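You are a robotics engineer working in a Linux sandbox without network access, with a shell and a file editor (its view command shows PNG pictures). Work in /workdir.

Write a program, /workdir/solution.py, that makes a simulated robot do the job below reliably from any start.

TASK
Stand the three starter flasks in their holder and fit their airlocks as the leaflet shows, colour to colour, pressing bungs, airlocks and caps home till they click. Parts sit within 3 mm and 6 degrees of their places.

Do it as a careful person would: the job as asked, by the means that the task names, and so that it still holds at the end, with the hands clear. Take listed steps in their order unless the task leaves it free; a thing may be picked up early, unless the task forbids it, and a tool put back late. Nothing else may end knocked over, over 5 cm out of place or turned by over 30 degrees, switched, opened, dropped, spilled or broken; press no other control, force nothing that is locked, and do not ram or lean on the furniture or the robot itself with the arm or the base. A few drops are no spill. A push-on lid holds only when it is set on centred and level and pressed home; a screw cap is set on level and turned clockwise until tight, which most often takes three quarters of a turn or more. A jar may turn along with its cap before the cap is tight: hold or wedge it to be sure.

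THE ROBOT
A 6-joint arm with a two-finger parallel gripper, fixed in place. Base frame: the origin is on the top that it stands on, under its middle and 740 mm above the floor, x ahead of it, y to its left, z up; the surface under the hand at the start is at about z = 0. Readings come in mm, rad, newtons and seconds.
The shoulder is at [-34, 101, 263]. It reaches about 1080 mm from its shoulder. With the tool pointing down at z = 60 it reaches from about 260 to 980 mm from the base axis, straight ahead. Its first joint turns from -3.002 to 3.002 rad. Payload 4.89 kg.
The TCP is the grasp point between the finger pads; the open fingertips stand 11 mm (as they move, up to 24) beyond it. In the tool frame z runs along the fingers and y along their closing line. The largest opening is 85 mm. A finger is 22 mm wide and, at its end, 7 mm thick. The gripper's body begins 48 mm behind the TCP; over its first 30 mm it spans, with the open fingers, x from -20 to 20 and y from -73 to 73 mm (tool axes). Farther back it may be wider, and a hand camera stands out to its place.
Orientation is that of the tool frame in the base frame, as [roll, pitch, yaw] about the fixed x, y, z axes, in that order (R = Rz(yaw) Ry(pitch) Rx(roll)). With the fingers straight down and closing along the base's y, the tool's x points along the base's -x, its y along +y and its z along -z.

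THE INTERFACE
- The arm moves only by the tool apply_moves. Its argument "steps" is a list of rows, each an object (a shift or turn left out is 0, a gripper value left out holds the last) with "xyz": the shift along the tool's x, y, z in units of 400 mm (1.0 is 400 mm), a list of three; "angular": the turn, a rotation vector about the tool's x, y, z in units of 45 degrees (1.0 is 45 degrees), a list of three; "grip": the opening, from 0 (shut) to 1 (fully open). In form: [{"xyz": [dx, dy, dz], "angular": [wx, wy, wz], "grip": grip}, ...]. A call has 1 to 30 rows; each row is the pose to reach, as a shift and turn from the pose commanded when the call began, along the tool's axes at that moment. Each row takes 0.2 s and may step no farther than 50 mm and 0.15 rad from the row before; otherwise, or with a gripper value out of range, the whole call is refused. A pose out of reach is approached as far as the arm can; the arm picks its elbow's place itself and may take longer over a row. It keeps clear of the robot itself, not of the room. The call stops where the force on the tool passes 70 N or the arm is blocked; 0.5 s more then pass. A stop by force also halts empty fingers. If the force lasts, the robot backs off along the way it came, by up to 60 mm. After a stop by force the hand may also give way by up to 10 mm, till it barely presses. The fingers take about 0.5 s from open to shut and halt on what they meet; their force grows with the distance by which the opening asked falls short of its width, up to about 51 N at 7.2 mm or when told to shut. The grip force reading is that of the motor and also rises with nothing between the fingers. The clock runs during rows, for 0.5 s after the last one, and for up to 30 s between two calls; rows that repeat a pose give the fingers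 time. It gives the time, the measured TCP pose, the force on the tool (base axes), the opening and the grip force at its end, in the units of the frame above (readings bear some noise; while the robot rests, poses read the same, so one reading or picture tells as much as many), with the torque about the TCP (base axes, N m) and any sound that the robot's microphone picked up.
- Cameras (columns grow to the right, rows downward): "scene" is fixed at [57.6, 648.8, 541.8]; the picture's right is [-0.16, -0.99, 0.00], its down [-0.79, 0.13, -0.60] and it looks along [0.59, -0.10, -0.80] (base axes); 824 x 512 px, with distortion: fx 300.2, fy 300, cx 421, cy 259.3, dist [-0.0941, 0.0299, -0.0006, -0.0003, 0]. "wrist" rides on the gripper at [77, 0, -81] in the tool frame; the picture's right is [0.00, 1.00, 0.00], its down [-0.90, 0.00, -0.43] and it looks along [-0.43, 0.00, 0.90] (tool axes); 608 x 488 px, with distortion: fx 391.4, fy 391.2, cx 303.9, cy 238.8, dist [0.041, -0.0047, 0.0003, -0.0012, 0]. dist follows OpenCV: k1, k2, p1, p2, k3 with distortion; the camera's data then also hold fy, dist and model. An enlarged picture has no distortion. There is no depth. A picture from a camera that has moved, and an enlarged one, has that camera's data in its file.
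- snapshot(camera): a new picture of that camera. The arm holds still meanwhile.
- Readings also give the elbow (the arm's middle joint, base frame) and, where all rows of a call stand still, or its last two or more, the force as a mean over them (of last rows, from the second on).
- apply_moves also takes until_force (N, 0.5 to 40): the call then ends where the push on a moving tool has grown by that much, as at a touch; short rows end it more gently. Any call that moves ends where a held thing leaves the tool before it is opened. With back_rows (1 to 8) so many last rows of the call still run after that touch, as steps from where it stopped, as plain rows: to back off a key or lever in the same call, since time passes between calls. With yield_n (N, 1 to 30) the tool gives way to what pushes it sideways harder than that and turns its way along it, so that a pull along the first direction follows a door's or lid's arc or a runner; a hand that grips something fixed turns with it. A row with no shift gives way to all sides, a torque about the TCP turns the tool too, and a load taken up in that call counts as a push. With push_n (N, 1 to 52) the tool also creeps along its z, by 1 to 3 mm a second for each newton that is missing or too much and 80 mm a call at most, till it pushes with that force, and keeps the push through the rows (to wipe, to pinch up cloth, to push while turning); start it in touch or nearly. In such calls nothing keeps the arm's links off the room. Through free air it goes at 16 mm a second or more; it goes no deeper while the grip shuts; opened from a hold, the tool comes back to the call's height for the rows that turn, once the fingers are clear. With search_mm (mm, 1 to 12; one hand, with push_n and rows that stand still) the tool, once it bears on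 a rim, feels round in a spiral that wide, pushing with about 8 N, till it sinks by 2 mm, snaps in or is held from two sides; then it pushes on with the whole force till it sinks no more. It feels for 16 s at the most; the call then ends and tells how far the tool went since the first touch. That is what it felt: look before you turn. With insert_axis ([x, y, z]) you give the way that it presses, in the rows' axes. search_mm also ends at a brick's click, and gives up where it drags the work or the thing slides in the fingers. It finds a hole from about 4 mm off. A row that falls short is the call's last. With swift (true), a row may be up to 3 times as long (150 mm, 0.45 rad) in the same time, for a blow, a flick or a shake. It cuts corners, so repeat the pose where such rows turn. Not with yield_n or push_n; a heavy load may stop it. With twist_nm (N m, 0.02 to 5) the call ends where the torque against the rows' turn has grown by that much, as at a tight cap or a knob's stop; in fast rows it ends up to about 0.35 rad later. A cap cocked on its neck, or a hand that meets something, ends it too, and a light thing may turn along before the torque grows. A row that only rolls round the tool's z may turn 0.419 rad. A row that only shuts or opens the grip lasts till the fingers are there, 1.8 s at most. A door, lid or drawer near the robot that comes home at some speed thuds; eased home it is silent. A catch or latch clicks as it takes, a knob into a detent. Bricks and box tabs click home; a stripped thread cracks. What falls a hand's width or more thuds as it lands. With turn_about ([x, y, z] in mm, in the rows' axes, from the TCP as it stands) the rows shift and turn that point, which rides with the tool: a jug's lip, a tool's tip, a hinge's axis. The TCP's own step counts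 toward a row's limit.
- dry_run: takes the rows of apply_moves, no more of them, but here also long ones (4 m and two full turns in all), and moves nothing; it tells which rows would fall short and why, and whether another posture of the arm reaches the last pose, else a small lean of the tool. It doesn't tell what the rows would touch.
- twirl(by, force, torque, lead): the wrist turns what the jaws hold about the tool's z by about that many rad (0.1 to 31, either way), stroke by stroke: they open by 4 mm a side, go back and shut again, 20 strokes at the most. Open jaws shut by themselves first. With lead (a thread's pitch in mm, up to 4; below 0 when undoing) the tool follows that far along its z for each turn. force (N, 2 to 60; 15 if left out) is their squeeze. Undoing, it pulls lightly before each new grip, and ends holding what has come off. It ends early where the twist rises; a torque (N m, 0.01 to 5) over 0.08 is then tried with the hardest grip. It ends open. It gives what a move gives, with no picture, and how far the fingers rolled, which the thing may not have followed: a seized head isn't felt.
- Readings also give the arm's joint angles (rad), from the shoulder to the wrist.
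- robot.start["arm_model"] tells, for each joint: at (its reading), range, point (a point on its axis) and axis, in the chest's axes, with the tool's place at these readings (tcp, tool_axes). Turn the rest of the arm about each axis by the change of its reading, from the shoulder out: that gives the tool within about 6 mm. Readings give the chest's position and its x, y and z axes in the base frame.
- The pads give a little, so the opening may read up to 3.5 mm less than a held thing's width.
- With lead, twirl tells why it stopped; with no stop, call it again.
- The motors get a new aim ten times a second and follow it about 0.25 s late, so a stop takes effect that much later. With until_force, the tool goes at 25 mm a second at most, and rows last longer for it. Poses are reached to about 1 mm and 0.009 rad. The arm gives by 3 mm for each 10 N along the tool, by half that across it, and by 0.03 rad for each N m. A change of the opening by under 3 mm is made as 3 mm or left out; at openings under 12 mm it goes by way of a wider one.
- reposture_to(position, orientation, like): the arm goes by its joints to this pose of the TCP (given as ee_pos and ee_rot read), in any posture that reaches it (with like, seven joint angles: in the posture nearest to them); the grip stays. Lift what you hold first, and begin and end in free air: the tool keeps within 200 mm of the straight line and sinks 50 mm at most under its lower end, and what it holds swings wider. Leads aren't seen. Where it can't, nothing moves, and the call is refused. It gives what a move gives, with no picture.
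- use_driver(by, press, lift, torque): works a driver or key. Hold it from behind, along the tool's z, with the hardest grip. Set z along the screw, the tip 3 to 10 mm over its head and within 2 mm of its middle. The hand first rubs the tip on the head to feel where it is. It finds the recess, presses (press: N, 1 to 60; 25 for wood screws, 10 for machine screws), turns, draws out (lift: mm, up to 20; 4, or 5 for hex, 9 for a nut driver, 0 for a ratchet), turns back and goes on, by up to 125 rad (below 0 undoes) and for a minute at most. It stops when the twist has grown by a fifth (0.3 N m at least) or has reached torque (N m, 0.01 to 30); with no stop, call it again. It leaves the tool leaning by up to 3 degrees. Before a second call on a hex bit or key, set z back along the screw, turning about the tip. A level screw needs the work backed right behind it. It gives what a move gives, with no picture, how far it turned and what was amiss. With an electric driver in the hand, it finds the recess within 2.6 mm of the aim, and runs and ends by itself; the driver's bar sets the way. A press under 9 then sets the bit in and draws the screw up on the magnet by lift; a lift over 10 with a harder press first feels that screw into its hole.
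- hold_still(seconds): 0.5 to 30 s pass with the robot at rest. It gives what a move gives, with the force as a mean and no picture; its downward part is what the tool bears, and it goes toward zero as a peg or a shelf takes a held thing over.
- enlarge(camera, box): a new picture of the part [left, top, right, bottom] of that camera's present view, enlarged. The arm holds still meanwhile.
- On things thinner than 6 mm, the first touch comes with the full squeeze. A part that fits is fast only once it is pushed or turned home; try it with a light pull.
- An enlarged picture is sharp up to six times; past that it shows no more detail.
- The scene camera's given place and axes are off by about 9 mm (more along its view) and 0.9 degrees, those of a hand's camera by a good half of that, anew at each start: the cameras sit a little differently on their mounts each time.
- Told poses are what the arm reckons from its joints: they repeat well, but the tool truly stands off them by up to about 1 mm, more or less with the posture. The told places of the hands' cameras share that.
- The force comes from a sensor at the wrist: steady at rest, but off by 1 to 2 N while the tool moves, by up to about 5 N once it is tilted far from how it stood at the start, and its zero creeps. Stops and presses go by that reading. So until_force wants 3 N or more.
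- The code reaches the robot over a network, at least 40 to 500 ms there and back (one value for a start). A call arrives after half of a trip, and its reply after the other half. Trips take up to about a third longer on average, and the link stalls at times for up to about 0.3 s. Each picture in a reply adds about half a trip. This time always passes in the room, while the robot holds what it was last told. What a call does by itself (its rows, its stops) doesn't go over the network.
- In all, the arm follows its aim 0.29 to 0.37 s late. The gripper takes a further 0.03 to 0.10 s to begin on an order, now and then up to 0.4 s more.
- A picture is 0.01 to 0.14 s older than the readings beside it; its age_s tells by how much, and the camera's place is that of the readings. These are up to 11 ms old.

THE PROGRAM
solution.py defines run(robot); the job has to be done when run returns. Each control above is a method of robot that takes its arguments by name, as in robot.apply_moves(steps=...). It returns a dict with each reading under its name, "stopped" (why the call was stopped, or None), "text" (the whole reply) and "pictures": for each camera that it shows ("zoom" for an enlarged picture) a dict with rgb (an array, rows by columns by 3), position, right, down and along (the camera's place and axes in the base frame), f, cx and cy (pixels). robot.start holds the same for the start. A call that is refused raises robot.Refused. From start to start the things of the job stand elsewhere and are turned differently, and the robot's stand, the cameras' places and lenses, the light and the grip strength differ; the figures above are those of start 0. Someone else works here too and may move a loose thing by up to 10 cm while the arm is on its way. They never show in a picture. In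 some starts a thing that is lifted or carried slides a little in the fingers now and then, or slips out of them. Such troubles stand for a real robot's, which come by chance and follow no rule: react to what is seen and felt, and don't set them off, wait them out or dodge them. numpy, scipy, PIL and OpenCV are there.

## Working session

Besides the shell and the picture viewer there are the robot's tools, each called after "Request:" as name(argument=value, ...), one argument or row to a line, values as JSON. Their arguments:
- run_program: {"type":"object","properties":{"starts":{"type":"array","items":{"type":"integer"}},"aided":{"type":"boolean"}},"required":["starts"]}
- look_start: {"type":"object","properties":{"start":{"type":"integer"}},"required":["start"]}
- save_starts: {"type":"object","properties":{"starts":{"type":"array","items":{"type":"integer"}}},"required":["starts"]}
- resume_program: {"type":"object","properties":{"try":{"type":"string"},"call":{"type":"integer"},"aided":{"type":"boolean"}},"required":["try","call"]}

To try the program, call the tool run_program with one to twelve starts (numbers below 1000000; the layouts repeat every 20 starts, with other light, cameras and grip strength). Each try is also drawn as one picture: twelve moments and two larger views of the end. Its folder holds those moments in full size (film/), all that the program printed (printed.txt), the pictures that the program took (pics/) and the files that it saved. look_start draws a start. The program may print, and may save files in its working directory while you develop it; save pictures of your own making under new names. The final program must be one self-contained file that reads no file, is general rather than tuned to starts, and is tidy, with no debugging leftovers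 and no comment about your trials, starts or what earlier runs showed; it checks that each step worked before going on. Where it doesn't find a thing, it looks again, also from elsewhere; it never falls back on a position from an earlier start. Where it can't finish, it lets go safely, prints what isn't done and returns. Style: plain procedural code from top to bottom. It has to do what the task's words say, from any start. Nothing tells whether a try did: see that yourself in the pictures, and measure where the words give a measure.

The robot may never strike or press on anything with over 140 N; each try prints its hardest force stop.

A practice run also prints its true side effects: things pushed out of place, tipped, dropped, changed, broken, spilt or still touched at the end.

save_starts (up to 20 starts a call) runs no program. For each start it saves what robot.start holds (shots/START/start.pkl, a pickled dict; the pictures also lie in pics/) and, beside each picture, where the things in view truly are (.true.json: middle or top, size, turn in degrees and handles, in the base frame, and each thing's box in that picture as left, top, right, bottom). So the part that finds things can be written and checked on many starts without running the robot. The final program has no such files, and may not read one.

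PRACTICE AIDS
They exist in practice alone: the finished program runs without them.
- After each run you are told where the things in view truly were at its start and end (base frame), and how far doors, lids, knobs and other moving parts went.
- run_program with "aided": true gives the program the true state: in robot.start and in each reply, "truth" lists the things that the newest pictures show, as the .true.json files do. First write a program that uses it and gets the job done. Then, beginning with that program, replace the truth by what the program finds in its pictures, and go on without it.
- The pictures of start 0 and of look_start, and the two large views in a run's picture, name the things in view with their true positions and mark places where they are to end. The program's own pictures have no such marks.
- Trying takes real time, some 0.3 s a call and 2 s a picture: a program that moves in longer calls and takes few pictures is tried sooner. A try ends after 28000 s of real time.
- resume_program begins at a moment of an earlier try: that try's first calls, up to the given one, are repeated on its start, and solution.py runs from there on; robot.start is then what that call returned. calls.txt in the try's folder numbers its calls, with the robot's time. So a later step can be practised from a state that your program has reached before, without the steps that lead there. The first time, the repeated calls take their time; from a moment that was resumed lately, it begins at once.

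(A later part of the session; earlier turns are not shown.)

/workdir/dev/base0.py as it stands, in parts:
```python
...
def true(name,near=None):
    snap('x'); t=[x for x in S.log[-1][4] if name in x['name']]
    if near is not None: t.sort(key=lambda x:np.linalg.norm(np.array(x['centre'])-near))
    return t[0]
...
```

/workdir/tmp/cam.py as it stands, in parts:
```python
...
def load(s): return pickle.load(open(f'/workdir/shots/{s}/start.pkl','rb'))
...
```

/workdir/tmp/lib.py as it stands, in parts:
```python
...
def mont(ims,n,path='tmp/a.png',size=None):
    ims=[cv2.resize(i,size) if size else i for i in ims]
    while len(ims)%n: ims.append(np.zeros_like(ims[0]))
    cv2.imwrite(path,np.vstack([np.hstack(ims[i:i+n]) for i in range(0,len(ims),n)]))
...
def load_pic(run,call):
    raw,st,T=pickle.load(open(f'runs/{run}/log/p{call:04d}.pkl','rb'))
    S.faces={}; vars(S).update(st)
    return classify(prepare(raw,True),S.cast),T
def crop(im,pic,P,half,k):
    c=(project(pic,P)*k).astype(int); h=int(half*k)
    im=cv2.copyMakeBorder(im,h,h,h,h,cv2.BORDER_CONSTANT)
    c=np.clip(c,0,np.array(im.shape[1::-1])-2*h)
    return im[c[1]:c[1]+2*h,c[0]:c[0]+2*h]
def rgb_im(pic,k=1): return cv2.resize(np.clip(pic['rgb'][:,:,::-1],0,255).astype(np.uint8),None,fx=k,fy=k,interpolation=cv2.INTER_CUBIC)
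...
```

```bash
cd /workdir; cat dev/p4_plan.py
```

```text
# ---------------------------------------------------------------- planning

STEPS = ("flask", "bung", "airlock", "bell", "cap")
WIDTHS = {"flask": 35.0, "bung": 38.0, "airlock": 33.5, "bell": 21.5, "cap": 41.0}
SEATS = {"flask": 0.0, "bung": 120.0, "airlock": 124.0, "bell": 158.0, "cap": 209.0}  # over the flask's bottom
# Ways to hold a part: (the lowest height that the fingertips reach, how far they reach past its axis,
# the hand's leans from that axis in degrees, a drawback).
HOLDS = {
    "flask": [(113, 14, (0, 15, 30, 45), 0), (113, 7, (45, 53, 60), 10)],
    "bung": [(22, 0, (0, 12, 24, 36), 0), (22, 5, (50, 65, 80), 20)],
    "airlock": [(52, 9, (45, 60, 75, 90), 0), (66, 9, (45, 60, 75, 90), 8), (38, 9, (60, 75, 90), 8),
                (76, 0, (0, 20), 0), (44, 9, (105, 120, 135), 20), (58, 4, (60, 75, 90, 105, 120), 25)],
    "bell": [(33, 0, (0, 12, 24, 36), 0), (33, 5, (50, 65), 20)],
    "cap": [(1.5, 0, (0, 12, 24, 36), 0), (1.5, 5, (50, 65), 20)],
}
# The flasks are a tight fit. In the middle pocket one comes to rest leaning: (shift, turn) in the holder's axes.
POCKET_FIT = {"red": ((-0.4, -0.3, 0), (0, 0, 0)), "yellow": ((-1.5, -1.4, 2.8), (-0.057, 0.061, 0)),
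              "blue": ((0, 0, 0), (0, 0, 0))}
STAND_OFF, HOVER = 70.0, 46.0


def part_named(kind, colour):
    return next(part for part in S.parts if (part["kind"], part["colour"]) == (kind, colour))


def column(colour):
    return [thing for thing in known_things() if thing["colour"] == colour and thing["state"] == "fitted"]


def seat_of(part):
    """The part as it is to end: in or on its flask once that stands, and else where that flask is to stand."""
    base = part_named("flask", part["colour"])
    if base["state"] != "fitted":
        shift, twist = POCKET_FIT[part["colour"]]
        base = {"o": to_world(S.holder, np.add(shift, (pocket_x(part["colour"]), 0, POCKET_FLOOR))),
                "R": S.holder["R"] @ turn(twist)}
    return dict(part, o=on_axis(base, SEATS[part["kind"]]), R=base["R"], state="fitted")


def release_pose(grasp, goal):
    """Where a part is let go. The fingers don't fit into an airlock, so a bell sinks the rest of its way alone."""
    if goal["kind"] == "bell" and goal["state"] == "fitted":
        rim = SEATS["airlock"] + CONES["airlock"][-1][2] - SEATS["bell"]
        return dict(goal, o=on_axis(goal, rim + 2 - grasp["lowest"]))
    return goal


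def grasps_for(part, holds):
    """The part's pose in the tool's axes, for each way to hold it."""
    kind = part["kind"]
    grasps = []
    for lowest, past, leans, drawback in holds:
        for lean in np.radians(np.union1d(leans, np.negative(leans))):
            R = turn([0, np.pi + lean, 0])
            x = 6 * np.sign(lean) * (past < 7)
            height = lowest + past * abs(np.cos(lean)) + (11 - abs(x)) * abs(np.sin(lean))
            grip = np.array([x, 0, fingertip(WIDTHS[kind]) - past])
            cost = drawback + (0 if kind == "airlock" else 15 * abs(lean))
            grasps.append(dict(part, o=grip - height * R[:, 2], R=R, lowest=lowest, height=height, cost=cost))
    return sorted(grasps, key=lambda grasp: grasp["cost"])


def hand_pose(pose, grasp, spins=0.0):
    """The tool's pose that brings a grasped part to a pose, turned about its own axis by each of the spins."""
    R = pose["R"] @ turn(np.multiply.outer(spins, UP)) @ grasp["R"].T
    return pose["o"] - R @ grasp["o"], R


def crowding(p, R, opening, held, touching, least):
    """For rows of tool poses: a cost that grows near things and near the joints' limits; infinite if too near."""
    q = joints_for(p, R)
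    cost, valid = np.full(len(q), np.inf), in_range(q)
    if valid.any():
        q = q[valid]
        fingers, rest = clearance(q, opening, held, touching)
        cramp = np.maximum(0.25 - np.minimum(q - JOINT_LOW, JOINT_HIGH - q), 0).sum(1)
        cost[valid] = np.where((fingers < least) | (rest < 7), np.inf,
                               3 * np.maximum(least + 6 - fingers, 0) + np.maximum(28 - rest, 0) + 60 * cramp)
    return cost


def plan_reach(part, pose, grasp):
    """The best way for the hand to be at a part's pose: free to come or go empty, and free to go or come loaded."""
    fitted = pose["state"] == "fitted"
    touching = [part] + (column(part["colour"]) if fitted else [])
    supports = touching + [S.holder] + [thing for thing in S.fixtures if thing["kind"] == "stand"]
    out = axis_of(pose) if fitted or axis_of(pose)[2] > 0.95 else UP
    width, spins = WIDTHS[part["kind"]], np.arange(48) * np.pi / 24
    p, R = hand_pose(pose, grasp, spins)
    cost = 8 * angle_between(R[..., 2], -UP) + crowding(p, R, width, None, touching, 2)
    for height in (HOVER, HOVER / 2, 8):
        live = np.isfinite(cost)
        if not live.any():
            return None
        cost[live] += crowding(p[live] + height * out, R[live], width, grasp, supports, -2) / 3
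    live = np.isfinite(cost)
    p, R, spins, cost = p[live], R[live], spins[live], cost[live]
    best = None
    for spare, rise, drawback in ((18, 0, 0), (18, 1, 4), (9, 0, 14), (9, 1, 18)):
        if len(p) and (best is None or best["cost"] > cost.min() + drawback):
            away = STAND_OFF * unit(rise * UP - R[..., 2])
            total = cost + drawback + np.max([crowding(p + share * away, R, width + spare, None, touching, 2)
                                              for share in (0, 0.15, 0.35, 0.6, 1)], 0)
            detours = np.linalg.norm((joints_for(p, R) - joints_for(S.aim_p, S.aim_R)) * JOINT_LEVER, axis=1)
            i = np.argmin(total + detours / 250)
            if total[i] < (np.inf if best is None else best["cost"]):
                best = {"cost": total[i], "spin": spins[i], "away": away[i], "out": out, "opening": width + spare}
    return best


def plan_move(part, goals):
    """The best (grasp, way to pick the part up, goal) for taking it to one of the goals, or None."""
    best, least = None, np.inf
    for grasp in grasps_for(part, HOLDS[part["kind"]]):
        pick = plan_reach(part, part, grasp) if grasp["cost"] < least else None
        for goal in goals:
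            if pick is not None and grasp["cost"] + pick["cost"] < least:
                place = plan_reach(part, release_pose(grasp, goal), grasp)
                if place is not None and grasp["cost"] + pick["cost"] + place["cost"] < least:
                    best, least = (grasp, pick, goal), grasp["cost"] + pick["cost"] + place["cost"]
    return best


def free_spots(part):
    """Poses on the bare table at which a part is easy to take and out of the way."""
    grid = to_world(S.holder, grid_of((-420, -290), (400, 300), 0, 20.0)).reshape(-1, 3)
    others = [thing for thing in known_things() if thing is not part] + [seat_of(f) for f in S.parts if f["kind"] == "flask"]
    room = np.min([distance_to(thing, grid + z * UP) for thing in others for z in (10, 100)], 0)
    reach = np.linalg.norm(grid[:, :2], axis=1)
    cost = (4 * np.maximum(110 - room, 0) + 2 * np.maximum(abs(reach - 560) - 120, 0)
            + 0.1 * np.linalg.norm(grid - part["o"], axis=1))
    spots = []
    for _ in range(3):
        place = grid[cost.argmin()]
        cost[np.linalg.norm(grid - place, axis=1) < 90] = np.inf
        if part["kind"] == "airlock":
            axis = -unit(place)
            spots.append(dict(part, o=place + 17 * UP - 52 * axis, R=align(UP, axis), state="loose", flat=True))
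        else:
            spots.append(dict(part, o=place, R=np.eye(3), state="loose"))
    return spots


def is_in_the_way(part):
    """Whether a loose part lies where a flask is to stand, or would be hard to take once the flasks stand there."""
    points = to_world(part, skin(part))
    flasks = [other for other in S.parts if other["kind"] == "flask" and other["state"] != "fitted" and other is not part]
    if not flasks or distance_to(S.holder, points).min() > 45:
        return False
    if any(distance_to(seat_of(flask), points).min() < 8 for flask in flasks):
        return True
    earlier = [other for other in S.parts if STEPS.index(other["kind"]) < STEPS.index(part["kind"])]
    present = [dict(other) for other in earlier]
    for other in earlier:
        other.update(seat_of(other))
    plan = plan_move(part, [seat_of(part)])
    for other, state in zip(earlier, present):
        other.update(state)
    return bool(earlier) and (plan is None or plan[0]["cost"] + plan[1]["cost"] > 45)
```

```bash
cd /workdir; cat dev/p5_job.py; cat dev/dev.py
```

```text
# ---------------------------------------------------------------- looking about

# Places on the bench, in the holder's axes, whose views together cover it.
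BENCH_VIEWS = ((-240, -130), (30, -140), (300, -130), (300, 210), (30, 130), (-240, 210))
SEEN = 0.3  # the least likeness of a part that is where it is thought to be


def view(target, distance, earlier=()):
    """A list with a picture of a place, taken from another side than the earlier ones; empty if there is no way."""
    try:
        travel(*viewpoint(target, distance, [unit(camera(pic)[0] - target) for pic in earlier]))
    except Trouble:
        return []
    return [take_picture()]


def view_bench(earlier=()):
    places = [to_world(S.holder, (x, y, 0)) for x, y in BENCH_VIEWS]
    pics = []
    while places:
        nearest = int(np.argmin([np.linalg.norm(place - S.p) for place in places]))
        pics += view(places.pop(nearest), 480, earlier)
    return pics


def locate_holder():
    """Find the holder in the fixed camera's picture, or else by turning the hand, and then from close by."""
    fit, S.holder = find_holder([prepare(S.robot.start["pictures"]["scene"], False)])
    slide(np.r_[S.p[:2], max(S.p[2], 360)], step=ROW_MM)
    pics = []
    for attempt in range(4):
        if fit > 0.1:
            pics += view(S.holder["o"], 480, pics)
        else:
            slide(S.aim_p, turn((1.4, -2.8, -1.4, 2.8)[attempt] * UP) @ S.aim_R)
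            pics.append(take_picture())
        fit, S.holder = find_holder(pics or [take_picture()], cell=5.0)
        if fit > 0.25:
            adjust(pics, [on_table(S.holder, 20)], (14, 8, 4))
            return pics
        fit = 0
    raise Trouble("the holder was not found")


def survey():
    """Find the holder, the parts and the fixtures, and how the camera sits on the hand."""
    close = locate_holder()
    S.keep_out = BENCH_GEAR + UNSEEN
    wide = view_bench()
    for _ in range(2):
        close += view(S.holder["o"], 340, close)
    pics = wide + close
    table = top_view(pics, [chroma(pic) for pic in pics], to_world(S.holder, grid_of((-380, -300), (400, 180), 0, 10.0)))
    S.cast = np.median(table.reshape(-1, 2), 0) - TABLE_CHROMA
    for pic in pics:
        classify(pic, S.cast)
    adjust(pics, [on_table(S.holder)], (14, 10, 6, 3, 2), calibrate=True)
    S.mount_slack = 2.0
    find_fixtures(pics)
    S.parts = [dict(new_thing(kind, colour, S.holder["o"], np.eye(3)), state="lost", failures=0)
               for kind in ("flask", "bung", "cap", "airlock", "bell") for colour in COLOURS]
    found = [part for part in S.parts if find_part(pics, part)]
    adjust(pics, [on_table(S.holder)] + [at_rest(part) for part in found], (4, 3, 2), calibrate=True)
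    if len(found) < len(S.parts):
        pics += view_bench(wide)
        for part in S.parts:
            if part["state"] == "lost":
                find_part(pics, part)
    S.keep_out = BENCH_GEAR


def search(part, fallen=True):
    """Look for a part round the place where it was, and then all over the bench."""
    last, part["state"] = middle_of(part) * (1, 1, 0), "lost"
    pics = []
    for distance in (400, 340, 440):
        pics += view(last, distance, pics)
        if len(pics) > 1 and find_part(pics, part, last, fallen):
            return
    if not find_part(view_bench(pics) + pics, part, None, True):
        raise Trouble("it was not found")


def look_again(part):
    """Measure a loose part in a new picture; gives how far it was from where it was thought to be."""
    pics, before = [take_picture()], dict(part)
    adjust(pics, [at_rest(part)], (12, 6, 3, 2))
    if weigh(*likeness(pics, part)) < SEEN:
        part.update(before)
        if not find_part(pics, part, middle_of(part)):
            search(part, False)
            return np.inf
    return max(np.linalg.norm(on_axis(part, h) - on_axis(before, h)) for h in (0, length_of(part)))


def column_freedom(colour):
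    parts = column(colour)
    return freedom(parts, parts[0]["o"], np.eye(3), (1.0, 1.0, 0.25), (0.03, 0.03, 0))


def look_at_load(part, goal):
    """Measure in one picture how the held part sits in the fingers and where the things stand that it goes into."""
    pics = [take_picture()]
    groups = [freedom([part], on_axis(part, S.grasp["height"]), S.R, (3, 0.5, 3), (0.02, 0.12, 0.02))]
    if goal["state"] == "fitted" and part["kind"] != "flask":
        groups.append(column_freedom(part["colour"]))
    adjust(pics, groups, (16, 8, 4, 2))
    S.grasp.update(o=(part["o"] - S.p) @ S.R, R=S.R.T @ part["R"])


# ---------------------------------------------------------------- handling

GIVE = np.array([0.2, 0.2, 0.4])  # mm for each N, along the tool's axes
ENTRY = {"flask": 16.0, "bung": 20.0, "airlock": 28.0, "bell": 31.0, "cap": 9.0}  # how far a part goes into or over its seat
PRESS = {"flask": 20.0, "bung": 62.0, "airlock": 62.0, "cap": 62.0}


def fills_hand(part):
    return -12 < S.width - WIDTHS[part["kind"]] < 5


def check_hold():
    if not fills_hand(S.held):
        raise Trouble("it slipped from the fingers")


def back_off():
    """Leave the close quarters that the hand has gone into."""
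    way, S.way_out = S.way_out, None
    if way is not None:
        slide(S.aim_p + way, step=17)


def pick_up(part, goals):
    """Take a part in a grasp that suits one of the goals; gives that goal."""
    for _ in range(6):
        plan = plan_move(part, goals)
        if plan is None:
            raise Trouble("there is no room to take it")
        grasp, pick, goal = plan
        p, R = hand_pose(part, grasp, pick["spin"])
        S.opening = pick["opening"]
        travel(p + pick["away"], R)
        if look_again(part) < 5:
            break
    else:
        raise Trouble("it is not where it was seen")
    p, R = hand_pose(part, grasp, pick["spin"])
    steer(p + 0.5 * pick["away"], R, step=18)
    S.way_out = pick["away"]
    if not steer(p, R, until_force=8):
        raise Trouble("the fingers met something")
    set_opening(0)
    if not fills_hand(part):
        set_opening(pick["opening"])
        raise Trouble("the fingers did not take it")
    S.held, S.grasp, S.way_out, part["state"] = part, grasp, HOVER * pick["out"], "held"
    back_off()
    check_hold()
    return goal


def bring(pose, *heights, **options):
    """Take the held part straight to one height over a pose after the other, with the least turn of the hand."""
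    R = align(axis_of(S.held), axis_of(pose)) @ S.R
    out = axis_of(pose) if pose["state"] == "fitted" else UP
    poses = [(S.aim_p, S.aim_R)]
    for height in heights:
        p = pose["o"] + height * out - R @ S.grasp["o"]
        poses += straight(*poses[-1], p + S.aim_p - S.p, R @ S.R.T @ S.aim_R, 20)
    return send(poses[1:], **options)


def carry(part, goal):
    """Bring the held part over its goal, true to it by sight; gives the pose at which to let go, and the way off."""
    for attempt in range(4):
        pose = release_pose(S.grasp, seat_of(part) if goal["state"] == "fitted" else goal)
        place = plan_reach(part, pose, S.grasp)
        if place is None:
            raise Trouble("there is no room to put it down")
        p, R = hand_pose(pose, S.grasp, place["spin"])
        travel(p + HOVER * place["out"], R)
        check_hold()
        before = part["o"]
        look_at_load(part, goal)
        if np.linalg.norm(part["o"] - before) < 5:
            break
    S.way_out = HOVER * place["out"]
    return release_pose(S.grasp, seat_of(part) if goal["state"] == "fitted" else goal), place


def height_over(pose):
    return (S.held["o"] - pose["o"]) @ axis_of(pose)


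def push_with(force, axis, rest):
    """Shift the aim so that the tool bears this force along an axis, and none across it."""
    return slide(S.aim_p + S.R @ (GIVE * ((S.force - rest - force * axis) @ S.R)))


def press(most, axis, rest):
    """Press along an axis, harder step by step, till it clicks or the force is reached; then ease off."""
    for force in np.linspace(0, most, round(most / 8) + 1)[1:]:
        if S.clicked or not push_with(force, axis, rest):
            break
    push_with(1, axis, rest)


def feel_in(part, seat):
    """Lower the held part into its seat. Where it meets the rim, try the likeliest spot that is left."""
    entry = ENTRY[part["kind"]]
    spots = grid_of((-4.5, -4.5), (4.6, 4.6), 0, 0.3).reshape(-1, 3)
    chances = np.exp(-np.linalg.norm(spots, axis=1) / 1.2)
    nearby = np.exp(-(np.linalg.norm(spots[:, None] - spots, axis=-1) / 0.9) ** 4)
    for _ in range(25):
        spot = dict(seat, o=to_world(seat, spots[np.argmax(nearby @ chances)]))
        bring(spot, height_over(seat) + 1.5, height_over(seat) + 1, -6, until_force=5)
        check_hold()
        if S.clicked or height_over(seat) < entry - 3:
            return
        if height_over(seat) > entry + 5:
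            break
        chances *= 1 - 0.9 * nearby[np.linalg.norm(spots - to_local(seat, part["o"]), axis=1).argmin()]
    raise Trouble("it did not go in")


def let_go(place):
    """Open the fingers and draw back."""
    S.held["state"] = "loose"
    S.held = S.grasp = None
    set_opening(place["opening"])
    S.way_out = place["away"]
    back_off()


def check_column(part):
    """See that a part stands where it belongs, on a flask that stands in its pocket."""
    part["state"] = "fitted"
    pics, parts = [take_picture()], column(part["colour"])
    adjust(pics, [column_freedom(part["colour"])], (10, 5, 3, 2))
    off = to_local(S.holder, parts[0]["o"]) - (pocket_x(part["colour"]), 0, POCKET_FLOOR)
    fit, amount = likeness(pics, parts[-1])
    if part["kind"] == "flask" and (np.linalg.norm(off) > 5 or angle_between(axis_of(part), UP) > 0.1):
        part["state"] = "loose"
        raise Trouble("it does not stand well in its pocket")
    if amount > 0.3 and fit < 0:
        part["state"] = "loose"
        raise Trouble("it is not to be seen in its place")


def fit(part):
    """Take a part to its seat, press it home and check it."""
    kind = part["kind"]
    if S.held is None:
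        pick_up(part, [seat_of(part)])
    seat, place = carry(part, seat_of(part))
    bring(seat, ENTRY[kind] + 5)
    rest, S.clicked = S.force, False
    if kind == "bell":
        bring(seat, ENTRY[kind] + 4, 0, until_force=4)
    elif kind == "flask":
        bring(seat, ENTRY[kind] + 4, -6, until_force=5)
    else:
        feel_in(part, seat)
    if kind != "bell":
        press(PRESS[kind], axis_of(seat), rest)
    check_hold()
    if kind in ("flask", "bell") and height_over(seat) > 3:
        raise Trouble("it did not go in")
    let_go(place)
    if kind != "flask":
        part.update(seat_of(part), state="seated")
    if kind in ("flask", "bell") or S.clicked:
        check_column(part)


def press_down(part):
    """Press a part that rests on its seat home with the fingertips."""
    seat = seat_of(part)
    pushes = grasps_for(part, [(length_of(part), 0, (0, 12, 24, 36, 48), 0)])
    ways = [(push, way) for push in pushes if (way := plan_reach(part, seat, push))]
    if not ways:
        raise Trouble("there is no room to press it")
    push, way = min(ways, key=lambda pair: pair[0]["cost"] + pair[1]["cost"])
    p, R = hand_pose(seat, push, way["spin"])
    S.opening = 25.0
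    travel(p + HOVER * axis_of(seat), R)
    rest, S.clicked, S.way_out = S.force, False, way["away"]
    steer(p - 5 * axis_of(seat), R, until_force=5)
    press(PRESS[part["kind"]], axis_of(seat), rest)
    slide(S.aim_p + 6 * axis_of(seat))
    back_off()
    if not S.clicked:
        raise Trouble("it did not click")
    part.update(seat)
    check_column(part)


def move_aside(part):
    """Put a part down on a free spot of the table."""
    spots = free_spots(part)
    if S.held is None:
        spots = [pick_up(part, spots)]
    spot, place = carry(part, next((spot for spot in spots if plan_reach(part, spot, S.grasp)), spots[0]))
    bring(spot, 12)
    bring(spot, -6, until_force=4)
    check_hold()
    let_go(place)
    part.update(spot)
    look_again(part)


def make_room(part):
    """Move a part aside, or else the nearest loose one that can be taken."""
    loose = [other for other in S.parts if other["state"] == "loose"]
    for other in sorted(loose, key=lambda other: distance_to(part, to_world(other, skin(other))).min())[:4]:
        if plan_move(other, free_spots(other)) is not None:
            return move_aside(other)
    raise Trouble("there is no room to take it")


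def recover(part):
    """After a step has failed, get the hand clear; a part that it doesn't hold has to be looked for anew."""
    if S.held is not None and not fills_hand(S.held):
        part, S.held, S.grasp = S.held, None, None
        S.way_out = 40 * UP
    back_off()
    if S.held is None and part["state"] not in ("seated", "fitted"):
        part["state"] = "lost"


# ---------------------------------------------------------------- the job

def begin(robot):
    S.robot, S.held, S.grasp, S.way_out, S.clicked, S.opening = robot, None, None, None, False, 85.0
    S.fixtures, S.parts, S.faces = [], [], {}
    S.keep_out = BENCH_GEAR + UNSEEN + [((-2000, WALL - 60, 0), (2000, WALL, 2000))]
    S.mount, S.mount_slack, S.cast = np.zeros(6), 7.0, np.zeros(2)
    S.random = np.random.default_rng(0)
    note(robot.start)
    S.aim_p, S.aim_R = S.p, S.R
    wrist = robot.start["pictures"]["wrist"]
    S.camera_place = (np.array(wrist["position"]) - S.p) @ S.R
    S.camera_axes = turn(turn_vector(np.array([wrist["right"], wrist["down"], wrist["along"]]) @ S.R))


def next_part():
    """The part to fit next: of the first step that isn't done, the one whose seat is farthest off."""
    for kind in STEPS:
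        waiting = [part for part in S.parts if part["kind"] == kind and part["state"] != "fitted"]
        if waiting:
            return max(waiting, key=lambda part: (part["state"] in ("held", "seated"), np.linalg.norm(seat_of(part)["o"][:2])))
    return None


def work():
    """Fit one part after the other, and deal with whatever comes between."""
    for _ in range(80):
        part = next_part()
        if part is None or any(other["failures"] > 7 for other in S.parts):
            return
        lost = [other for other in S.parts if other["state"] == "lost"]
        blocking = [other for other in S.parts if other["state"] == "loose" and is_in_the_way(other)]
        if S.held is not None:
            part, action = S.held, fit if S.held is part and not blocking and part["failures"] % 2 else move_aside
        elif lost:
            part, action = lost[0], search
        elif part["state"] == "seated":
            action = press_down
        elif blocking:
            part, action = blocking[0], make_room
        else:
            action = make_room if plan_move(part, [seat_of(part)]) is None else fit
        try:
            action(part)
        except Trouble as trouble:
            print(f"{name_of(part)}: {trouble}")
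            part["failures"] += 1
            recover(part)


def run(robot):
    begin(robot)
    survey()
    work()


# ================================================================ development hooks (not part of the final program)
import pickle, time, os, copy
np.set_printoptions(precision=1, suppress=True, linewidth=200)
D = types.SimpleNamespace(calls=0, truth=[], n=0, verbose=VERBOSE)
NAMES = {'flask': 'taped flask', 'bung': 'bung', 'airlock': 'banded airlock', 'bell': 'white airlock bell', 'cap': 'dust cap'}

class Proxy:
    def __init__(self, robot): self.r = robot; self.start = robot.start; self.Refused = robot.Refused
    def __getattr__(self, name):
        def call(**kw):
            D.calls += 1
            reply = getattr(self.r, name)(**kw)
            if reply.get('truth') and name == 'snapshot': D.truth = reply['truth']
            if name == 'snapshot': D.raw = reply['pictures']['wrist']
            return reply
        return call

def state():
    return copy.deepcopy({k: v for k, v in vars(S).items() if k not in ('robot', 'reply', 'faces')})

def true_of(part):
    c = [t for t in D.truth if NAMES[part['kind']] in t['name'] and (part['kind'] == 'bell' or part['colour'] in t['name'])]
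    return min(c, key=lambda t: np.linalg.norm(t['centre'] - middle_of(part))) if c else None

def err(part):
    t = true_of(part)
    a = axis_of(part)
    return f"[{name_of(part)} est {middle_of(part)} tilt {np.degrees(np.arccos(min(1, a[2]))):.1f}" + (f" err {middle_of(part) - t['centre']} true tilt {t['tilt']} z {t['foot_top_z']}]" if t else "]")

def wrap(name, before=None, after=None):
    old = globals()[name]
    def new(*a, **k):
        if before: before(*a, **k)
        out = old(*a, **k)
        if after: after(out, *a, **k)
        return out
    globals()[name] = new

def say(level, *a):
    text = ' '.join(str(x) for x in a)
    if level <= D.verbose: print(text)
    with open('full.txt', 'a') as f: f.write(text + '\n')

def on_picture(pic):
    D.n += 1
    os.makedirs('log', exist_ok=True)
    pickle.dump((D.raw, state(), D.truth), open(f'log/p{D.calls:04d}.pkl', 'wb'))

def checkpoint(tag):
    def f(part, *a):
        os.makedirs('log', exist_ok=True)
        pickle.dump(state(), open(f'log/c{D.calls:04d}.pkl', 'wb'))
        say(1, f"== {tag} {name_of(part)} {part['colour']} call {D.calls} t {S.reply['time']} cpu {time.process_time():.0f}")
    return f

def on_send(ok, poses, **k):
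    extra = f" h {S.held['o']}" if S.held is not None else ''
    say(3, f"    {D.calls} t{S.reply['time']} n{len(poses)} {k or ''} p {S.p} off {S.p - S.aim_p} F {S.force} T {np.array(S.reply['torque']).round(2).tolist()} w {S.width}{extra} {S.reply.get('heard') or ''} {(S.reply['stopped'] or '')[:60]}")

def on_plan(plan, part, goals):
    if plan is None: say(2, '  plan: none for', name_of(part)); return
    g, pick, goal = plan
    say(2, f"  plan {name_of(part)}: lean {np.degrees(np.arctan2(-g['R'][0, 2], -g['R'][2, 2])):.0f} lowest {g['lowest']} cost {g['cost']:.0f}+{pick['cost']:.0f} open {pick['opening']} away {pick['away']}")

wrap('take_picture', after=on_picture)
wrap('fit', before=checkpoint('fit'), after=lambda out, part: say(1, '  done', 'clicked' if S.clicked else 'NO CLICK', err(part)))
wrap('move_aside', before=checkpoint('aside'), after=lambda out, part: say(1, '  done', err(part)))
wrap('send', after=on_send)
wrap('plan_move', after=on_plan)
wrap('look_again', after=lambda out, part: say(2, f'  look {D.calls}: moved {out:.1f}', err(part)))
wrap('look_at_load', before=lambda part, goal: setattr(D, 'g', dict(S.grasp)),
     after=lambda out, part, goal: say(2, f'  load {D.calls}: shift', on_axis(S.grasp, S.grasp['height']) - on_axis(D.g, D.g['height']), 'turn', np.degrees(turn_vector(S.grasp['R'] @ D.g['R'].T)), err(part), *[err(c) for c in column(part['colour'])[-1:]]))
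wrap('survey', after=lambda out: say(1, 'survey', S.holder['o'], S.mount[:3], np.degrees(S.mount[3:]), [f['kind'] for f in S.fixtures], 'lost', [name_of(p) for p in S.parts if p['state'] == 'lost']))
wrap('search', before=lambda part, *a: say(1, '  SEARCH', name_of(part), D.calls))

wrap('recover', before=lambda part: say(1, '  RECOVER', name_of(part), D.calls, S.p, S.width))
wrap('press_down', before=checkpoint('press'))
_run = run
def run(robot):
    robot = Proxy(robot)
    if RESUME:
        D.calls = int(RESUME[-8:-4])
        S.robot, S.faces = robot, {}
        vars(S).update(pickle.load(open(RESUME, 'rb')))
        p, R = S.p, S.R
        S.reply = dict(robot.start)
        (experiment if 'experiment' in globals() else work)()
    else:
        _run(robot)
```

```bash
cd /workdir; ls runs/034_start22 runs/034_start22/log runs/034_start22/film; cat runs/034_start22/full.txt | cut -c1-200 | tail -40; cat tmp/lib.py; cat tmp/t8.py; cat dev/x_survey.py; cat tmp/ed.py
```

```text
runs/034_start22:
calls.txt
film
film.png
full.txt
log
pics
printed.txt
solution.py
survey.pkl

runs/034_start22/film:
00_0s.png
01_6s.png
02_6s.png
03_11s.png
04_18s.png
05_25s.png
06_25s.png
07_55s.png
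08_60s.png
09_65s.png
10_65s.png
11_68s.png

runs/034_start22/log:
p0003.pkl
p0005.pkl
p0007.pkl
p0009.pkl
p0011.pkl
p0013.pkl
p0015.pkl
p0017.pkl
p0019.pkl
p0021.pkl
p0023.pkl
p0025.pkl
p0027.pkl
p0029.pkl
    1 t3.5 n3  p [419.4 219.9 360.4] off [-0.3  0.   0.4] F [-0.2  0.5 -0.4] T [-0.06, 0.01, -0.02] w 85.1  
    2 t6.0 n9  p [464.6 -69.1 374.3] off [-0.2 -0.6 -0.4] F [-0.6  0.1 -0.3] T [-0.02, -0.07, 0.02] w 85.1  
    4 t11.2 n3  p [461.   33.7 377.6] off [0.1 0.4 0.2] F [-0.5 -0.1  0. ] T [0.02, -0.08, 0.02] w 85.1  
    6 t13.3 n5  p [639.3 109.9 366.7] off [ 0.6  0.7 -0.4] F [-0.2  0.2 -0.6] T [-0.03, -0.05, 0.02] w 85.1  
    8 t16.0 n6  p [464.1 -39.5 288. ] off [ 0.   0.4 -0.3] F [-0.9  0.5  0.6] T [0.06, -0.09, 0.11] w 85.1  
    10 t18.4 n7  p [239.1  97.2 375.5] off [-0.1  0.  -0.3] F [-0.8  0.6 -0.1] T [-0.07, -0.13, 0.03] w 85.1  
    12 t20.5 n5  p [219.9 -40.  292.2] off [ 0.  -0.3 -0.7] F [-1.4  0.8  0.6] T [0.01, -0.17, 0.19] w 85.1  
    14 t25.2 n16  p [ 423.5 -256.3  217.2] off [ 0.3 -0.1 -0.5] F [-0.2  0.   0.8] T [-0.06, 0.0, -0.04] w 85.1  
    16 t28.9 n13  p [ 456.5 -269.7  209.2] off [0.8 0.4 0. ] F [-0.2  0.2  0.9] T [-0.08, -0.01, -0.04] w 85.1  
    18 t54.8 n4  p [ 469.5 -335.6  377.4] off [ 0.4  0.1 -0. ] F [ 0.5  0.6 -0.8] T [-0.02, 0.07, 0.0] w 85.1  
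    20 t57.4 n8  p [ 244.6 -325.2  374.6] off [ 0.3  0.6 -0.1] F [-0.3  0.2  0.4] T [-0.03, -0.05, -0.02] w 85.1  
    22 t59.7 n6  p [ 370.5 -236.1  293.2] off [0.3 0.1 0.4] F [0.5 0.6 1.3] T [-0.15, 0.1, 0.0] w 85.1  
    24 t61.8 n5  p [ 228.1 -221.6  247.2] off [ 0.8  0.  -0.3] F [0.  0.7 2.5] T [-0.31, -0.07, -0.01] w 85.1  
    26 t65.2 n12  p [ 639.1 -357.5  357.7] off [0.6 0.6 0.1] F [ 0.7  0.3 -0.5] T [0.02, 0.09, 0.01] w 85.1  
    28 t67.4 n5  p [ 591.8 -188.8  240.4] off [ 0.6  0.4 -0.2] F [1.  0.3 1.8] T [-0.13, 0.2, 0.06] w 85.1  
survey [ 439.  -143.3   -0. ] [-6.   3.5  3.6] [-0.5  0.3  0.7] ['leaflet', 'stand'] lost ['blue flask']
import sys,time,pickle,os
os.chdir('/workdir')
for f in ('p1_geometry','p2_motion','p3_vision','p4_plan','p5_job'): exec(compile(open(f'dev/{f}.py').read(),f'dev/{f}.py','exec'))
np.set_printoptions(precision=2,suppress=True,linewidth=200)
def reset():
    S.camera_place=np.array([76.9,-.05,-80.2]); S.camera_axes=np.array([[0,1,0],[-.9027,0,-.4303],[-.4303,0,.9027]])
    S.held=S.grasp=None; S.clicked=False; S.opening=85.
    S.fixtures, S.parts, S.faces, S.keep_out = [], [], {}, BENCH_GEAR + UNSEEN
    S.mount, S.mount_slack, S.cast = np.zeros(6), 7.0, np.zeros(2)
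    S.random = np.random.default_rng(0)
PAL=np.array([(0,0,255),(0,255,255),(255,80,0),(255,255,255),(0,120,0),(200,0,200),(0,255,0)],np.uint8)
def overlay(pic,things=None,k=1):
    numbers,faces,looks=draw(pic,known_things() if things is None else things)
    L=cv2.resize(looks[numbers].astype(np.uint8),None,fx=k,fy=k,interpolation=0)
    im=cv2.resize(np.clip(pic['rgb'][:,:,::-1],0,255).astype(np.uint8),None,fx=k,fy=k,interpolation=cv2.INTER_CUBIC)
    e=(cv2.morphologyEx(L,cv2.MORPH_GRADIENT,np.ones((2,2)))>0)
    im[e]=(0,255,0)
    return im
def maps_im(pic):
    return np.clip(pic['maps'][...,:4]@PAL[:4].astype(np.float32)+0.25*pic['rgb'][:,:,::-1],0,255).astype(np.uint8)
def mont(ims,n,path='tmp/a.png',size=None):
    ims=[cv2.resize(i,size) if size else i for i in ims]
    while len(ims)%n: ims.append(np.zeros_like(ims[0]))
    cv2.imwrite(path,np.vstack([np.hstack(ims[i:i+n]) for i in range(0,len(ims),n)]))
NAMES={'flask':'taped flask','bung':'bung','airlock':'banded airlock','bell':'bell','cap':'dust cap'}
def true_of(part,T):
    c=[t for t in T if NAMES[part['kind']] in t['name'] and (part['kind']=='bell' or part['colour'] in t['name'])]
    return min(c,key=lambda t:np.linalg.norm(t['centre']-middle_of(part))) if c else None
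def from_truth(T):
    out={}
    for t in T:
        for k,n in NAMES.items():
            if n in t['name'] and (k!='bell' or 'white' in t['name']):
                c=t['name'].split()[0]; c='red' if c=='white' else c
                if k=='airlock':
                    if t['tilt']!=90 or t['centre'][2]!=17: continue
                    a=level(np.radians(t['yaw']-90))
                else:
                    if t['tilt']>0: continue
                    a=UP
                p=new_thing(k,c,np.array(t['centre'])-a*OUTLINE[k][0][-1]/2,align(UP,a)); p['flat']=True
                out[(t['name'],tuple(t['centre']))]=p
    return list(out.values())
def load_run(run):
    reset(); L=pickle.load(open(f'runs/{run}/log.pkl','rb')); pics=[]; T=[]
    for tag,raw,S.p,S.R,S.width,tr in L:
        pics.append(prepare(raw,tag!='scene')); T+=tr or []
    fit,S.holder=find_holder(pics[:1]); pics=pics[2:]
    grid=to_world(S.holder,grid_of((-380,-300),(400,180),0,10.))
    S.cast=np.median(top_view(pics,[chroma(p) for p in pics],grid).reshape(-1,2),0)-TABLE_CHROMA
    for p in pics: classify(p,S.cast)
    o=S.holder['o']
    fit,S.holder=find_holder(pics,o[:2]-260,o[:2]+260,4.)
    adjust(pics,[on_table(S.holder)],(14,10,6,3,2),True); S.mount_slack=2
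    return pics,T
def load_pic(run,call):
    raw,st,T=pickle.load(open(f'runs/{run}/log/p{call:04d}.pkl','rb'))
    S.faces={}; vars(S).update(st)
    return classify(prepare(raw,True),S.cast),T
def crop(im,pic,P,half,k):
    c=(project(pic,P)*k).astype(int); h=int(half*k)
    im=cv2.copyMakeBorder(im,h,h,h,h,cv2.BORDER_CONSTANT)
    c=np.clip(c,0,np.array(im.shape[1::-1])-2*h)
    return im[c[1]:c[1]+2*h,c[0]:c[0]+2*h]
def rgb_im(pic,k=1): return cv2.resize(np.clip(pic['rgb'][:,:,::-1],0,255).astype(np.uint8),None,fx=k,fy=k,interpolation=cv2.INTER_CUBIC)
def fine_overlay(pic,things,k=4,reach=None):
    im=rgb_im(pic,k)
    for thing,look,outline,pts in outlines(pic,things):
        cv2.polylines(im,[np.round(((outline+0.5)*k-0.5)*16).astype(np.int32)],True,(0,255,0) if look<BARE else (0,140,0),1,cv2.LINE_AA,4)
    if reach:
        pts,n,off=find_edges(pic,draw(pic,known_things()),things,reach)
        for p in project(pic,pts)+n*off[:,None]: cv2.circle(im,tuple(np.round(((p+0.5)*k-0.5)*16).astype(int).tolist()),24,(255,0,255),-1,cv2.LINE_AA,4)
    return im
def load_zoom(run,call):
    raw,st,T=pickle.load(open(f'runs/{run}/log/z{call:04d}.pkl','rb'))
    S.faces={}; vars(S).update(st)
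    return raw,T
exec(open('/workdir/tmp/lib.py').read())
ims=[]
for c in map(int,sys.argv[2:]):
    pic,T=load_pic(sys.argv[1],c); ims.append(overlay(pic))
mont(ims,3)

def work():
    pickle.dump((state(), D.truth), open('survey.pkl', 'wb'))
class Ed:
    def __init__(s,f): s.f='/workdir/dev/'+f+'.py'; s.s=open(s.f).read()
    def rep(s,a,b):
        assert s.s.count(a)==1,(s.s.count(a),a)
        s.s=s.s.replace(a,b); open(s.f,'w').write(s.s)
    def between(s,a,b,new):
        i=s.s.index(a); j=s.s.index(b,i) if b else len(s.s)
        s.s=s.s[:i]+new+s.s[j:]; open(s.f,'w').write(s.s)
```

Request:
look_start(
  start=22,
)

```text
time: 0.0
ee_pos: [419.7, 219.9, 243.3]
ee_rot: [3.141, -0.002, -3.142]
wrist_force: [0.0, 0.0, 0.0]
torque: [0.0, 0.0, 0.0]
grip_width: 85.1
grip_force: 0.0
joint angles: [0.225, -0.086, 0.0, 2.196, 2.108, 1.571, 0.225]
elbow: [23.0, -1.1, 686.0]
chest position: [-0.0, -0.0, 263.0]
chest axes: [[1.0, 0.0, 0.0], [0.0, 1.0, 0.0], [0.0, 0.0, 1.0]]
pictures: runs/036_start22/pics/000_scene.png, runs/036_start22/pics/000_wrist.png
```

View /workdir/runs/036_start22/pics/000_scene.png

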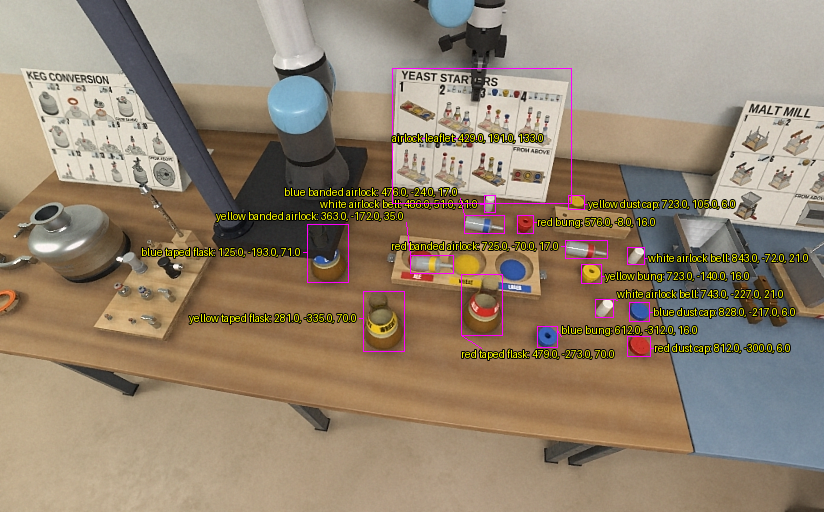

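```bash
cd /workdir; python tmp/t8.py 034_start22 11 13 21 23 25 27; python - <<'E'
import pickle
d=pickle.load(open('/workdir/shots/22/start.pkl','rb'))
import json,glob
for f in glob.glob('/workdir/shots/22/pics/*scene*.true.json'):
    for t in json.load(open(f)): print(t)
E
```

```text
time_s
things
```

View /workdir/tmp/a.png

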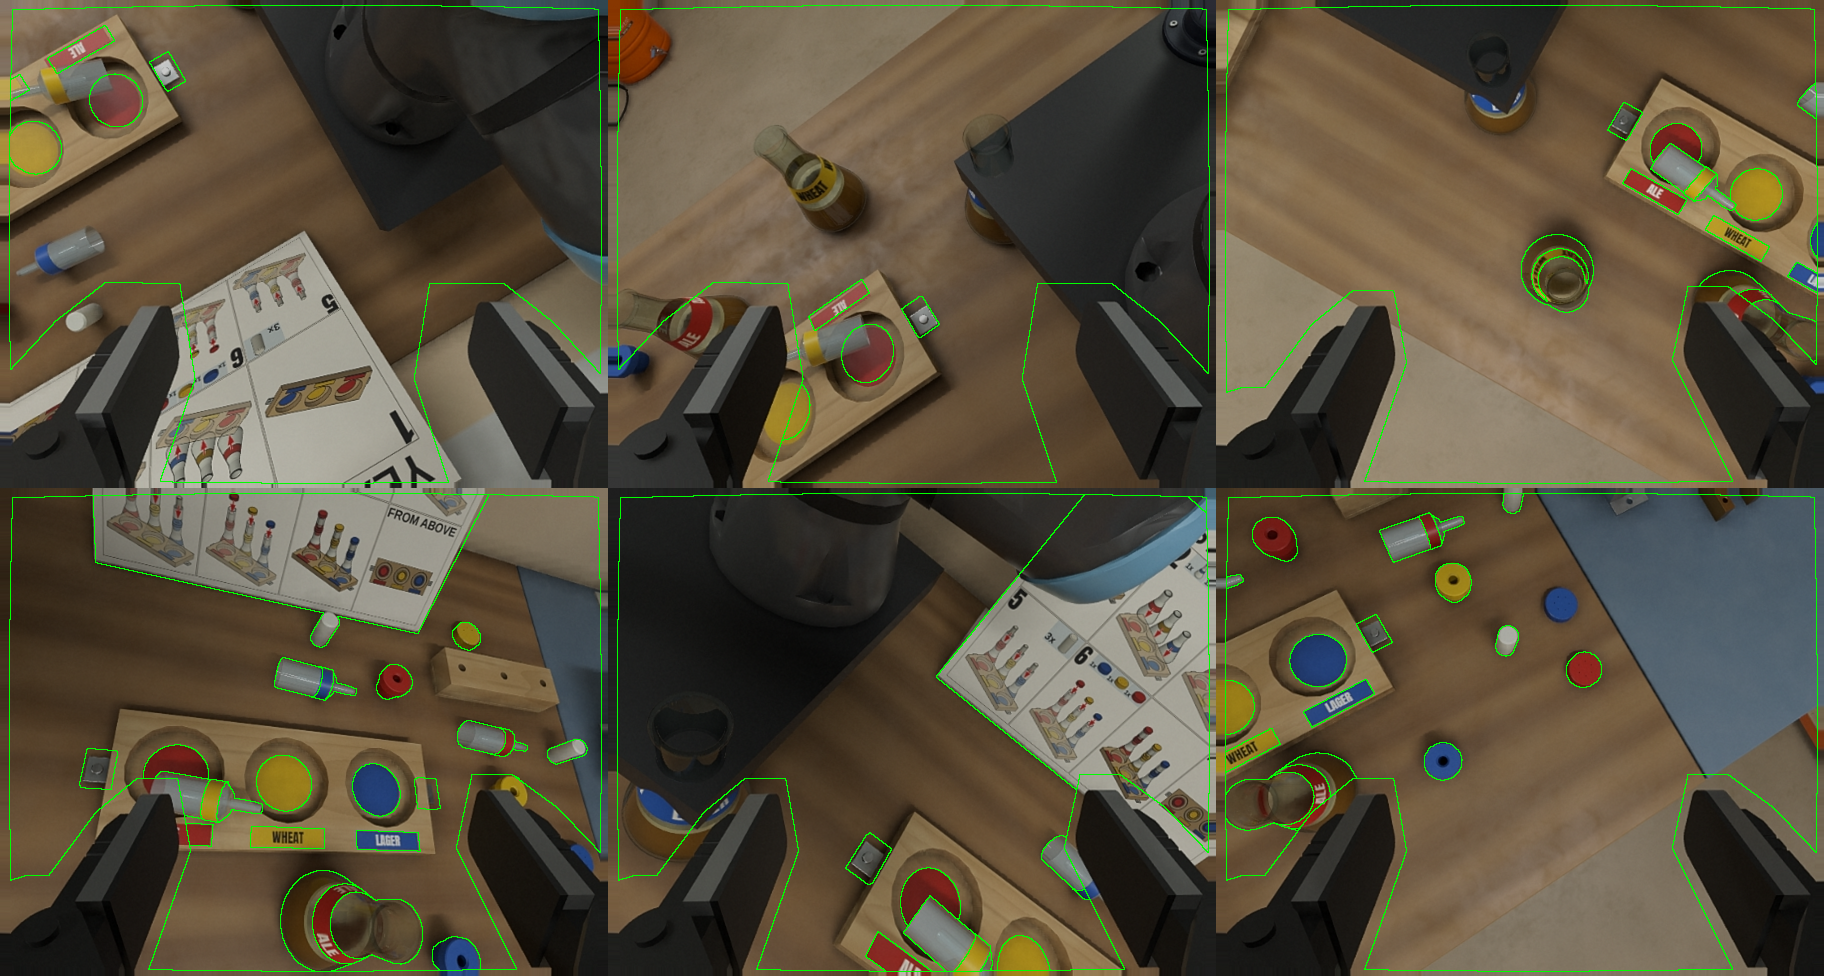

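```bash
cd /workdir; python - <<'E'
import json,glob
import numpy as np
for s in range(60):
    for f in glob.glob(f'/workdir/shots/{s}/pics/*scene*.true.json'):
        T=json.load(open(f))['things']
        for t in T:
            c=t.get('centre') or t.get('middle')
            if c is None: continue
            if abs(c[0])<260 and -320<c[1]<250 and 'leaflet' not in t['name']:
                print(s,{k:v for k,v in t.items() if k not in ('box',)})
E
```

```text
0 {'name': 'yellow taped flask', 'centre': [48.0, 235.0, 70.0], 'size': [85.0, 85.0, 140.0], 'yaw': -85.0, 'tilt': 0, 'foot_top_z': [0.0, 140.0]}
2 {'name': 'blue taped flask', 'centre': [125.0, -193.0, 71.0], 'size': [85.0, 85.0, 140.0], 'yaw': 178.0, 'tilt': 0, 'foot_top_z': [1.0, 141.0]}
3 {'name': 'blue taped flask', 'centre': [75.0, 220.0, 70.0], 'size': [85.0, 85.0, 140.0], 'yaw': -52.0, 'tilt': 0, 'foot_top_z': [0.0, 140.0]}
10 {'name': 'blue taped flask', 'centre': [132.0, 177.0, 70.0], 'size': [85.0, 85.0, 140.0], 'yaw': -128.0, 'tilt': 0, 'foot_top_z': [0.0, 140.0]}
12 {'name': 'blue taped flask', 'centre': [109.0, -275.0, 70.0], 'size': [85.0, 85.0, 140.0], 'yaw': 77.0, 'tilt': 0, 'foot_top_z': [0.0, 140.0]}
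13 {'name': 'blue taped flask', 'centre': [249.0, -245.0, 70.0], 'size': [85.0, 85.0, 140.0], 'yaw': -23.0, 'tilt': 0, 'foot_top_z': [0.0, 140.0]}
14 {'name': 'blue taped flask', 'centre': [126.0, 236.0, 70.0], 'size': [85.0, 85.0, 140.0], 'yaw': 70.0, 'tilt': 0, 'foot_top_z': [0.0, 140.0]}
17 {'name': 'blue taped flask', 'centre': [-34.0, 225.0, 70.0], 'size': [85.0, 85.0, 140.0], 'yaw': 94.0, 'tilt': 0, 'foot_top_z': [0.0, 140.0]}
18 {'name': 'blue taped flask', 'centre': [134.0, 172.0, 70.0], 'size': [85.0, 85.0, 140.0], 'yaw': 64.0, 'tilt': 0, 'foot_top_z': [0.0, 140.0]}
19 {'name': 'blue taped flask', 'centre': [56.0, 205.0, 70.0], 'size': [85.0, 85.0, 140.0], 'yaw': 127.0, 'tilt': 0, 'foot_top_z': [0.0, 140.0]}
20 {'name': 'yellow taped flask', 'centre': [48.0, 234.0, 70.0], 'size': [85.0, 85.0, 140.0], 'yaw': -85.0, 'tilt': 0, 'foot_top_z': [0.0, 140.0]}
22 {'name': 'blue taped flask', 'centre': [125.0, -193.0, 71.0], 'size': [85.0, 85.0, 140.0], 'yaw': 178.0, 'tilt': 0, 'foot_top_z': [1.0, 141.0]}
23 {'name': 'blue taped flask', 'centre': [75.0, 220.0, 70.0], 'size': [85.0, 85.0, 140.0], 'yaw': -52.0, 'tilt': 0, 'foot_top_z': [0.0, 140.0]}
30 {'name': 'blue taped flask', 'centre': [134.0, 177.0, 70.0], 'size': [85.0, 85.0, 140.0], 'yaw': -128.0, 'tilt': 0, 'foot_top_z': [0.0, 140.0]}
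32 {'name': 'blue taped flask', 'centre': [109.0, -275.0, 70.0], 'size': [85.0, 85.0, 140.0], 'yaw': 77.0, 'tilt': 0, 'foot_top_z': [0.0, 140.0]}
33 {'name': 'blue taped flask', 'centre': [249.0, -245.0, 70.0], 'size': [85.0, 85.0, 140.0], 'yaw': -23.0, 'tilt': 0, 'foot_top_z': [0.0, 140.0]}
34 {'name': 'blue taped flask', 'centre': [126.0, 236.0, 70.0], 'size': [85.0, 85.0, 140.0], 'yaw': 70.0, 'tilt': 0, 'foot_top_z': [0.0, 140.0]}
37 {'name': 'blue taped flask', 'centre': [-35.0, 225.0, 70.0], 'size': [85.0, 85.0, 140.0], 'yaw': 94.0, 'tilt': 0, 'foot_top_z': [0.0, 140.0]}
38 {'name': 'blue taped flask', 'centre': [134.0, 172.0, 70.0], 'size': [85.0, 85.0, 140.0], 'yaw': 64.0, 'tilt': 0, 'foot_top_z': [0.0, 140.0]}
39 {'name': 'blue taped flask', 'centre': [56.0, 206.0, 70.0], 'size': [85.0, 85.0, 140.0], 'yaw': 127.0, 'tilt': 0, 'foot_top_z': [0.0, 140.0]}
40 {'name': 'yellow taped flask', 'centre': [47.0, 235.0, 70.0], 'size': [85.0, 85.0, 140.0], 'yaw': -85.0, 'tilt': 0, 'foot_top_z': [0.0, 140.0]}
42 {'name': 'blue taped flask', 'centre': [125.0, -193.0, 71.0], 'size': [85.0, 85.0, 140.0], 'yaw': 178.0, 'tilt': 0, 'foot_top_z': [1.0, 141.0]}
43 {'name': 'blue taped flask', 'centre': [75.0, 220.0, 70.0], 'size': [85.0, 85.0, 140.0], 'yaw': -52.0, 'tilt': 0, 'foot_top_z': [0.0, 140.0]}
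50 {'name': 'blue taped flask', 'centre': [134.0, 177.0, 70.0], 'size': [85.0, 85.0, 140.0], 'yaw': -128.0, 'tilt': 0, 'foot_top_z': [0.0, 140.0]}
52 {'name': 'blue taped flask', 'centre': [109.0, -275.0, 70.0], 'size': [85.0, 85.0, 140.0], 'yaw': 76.0, 'tilt': 0, 'foot_top_z': [0.0, 140.0]}
53 {'name': 'blue taped flask', 'centre': [249.0, -245.0, 70.0], 'size': [85.0, 85.0, 140.0], 'yaw': -23.0, 'tilt': 0, 'foot_top_z': [0.0, 140.0]}
54 {'name': 'blue taped flask', 'centre': [126.0, 236.0, 70.0], 'size': [85.0, 85.0, 140.0], 'yaw': 70.0, 'tilt': 0, 'foot_top_z': [0.0, 140.0]}
57 {'name': 'blue taped flask', 'centre': [-34.0, 225.0, 70.0], 'size': [85.0, 85.0, 140.0], 'yaw': 94.0, 'tilt': 0, 'foot_top_z': [0.0, 140.0]}
58 {'name': 'blue taped flask', 'centre': [134.0, 172.0, 70.0], 'size': [85.0, 85.0, 140.0], 'yaw': 64.0, 'tilt': 0, 'foot_top_z': [0.0, 140.0]}
59 {'name': 'blue taped flask', 'centre': [56.0, 206.0, 70.0], 'size': [85.0, 85.0, 140.0], 'yaw': 127.0, 'tilt': 0, 'foot_top_z': [0.0, 140.0]}
```

```bash
cd /workdir; python - <<'E'
exec(open('/workdir/tmp/lib.py').read())
ims=[]
for c in (13,21,25):
    pic,T=load_pic('034_start22',c)
    im=np.clip((rgb_im(pic,4)/255.)**0.55*255,0,255).astype(np.uint8)
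    ims.append(crop(im,pic,np.array([125,-193,70.]),75,4))
mont(ims,3)
E
```

```text
(no output)
```

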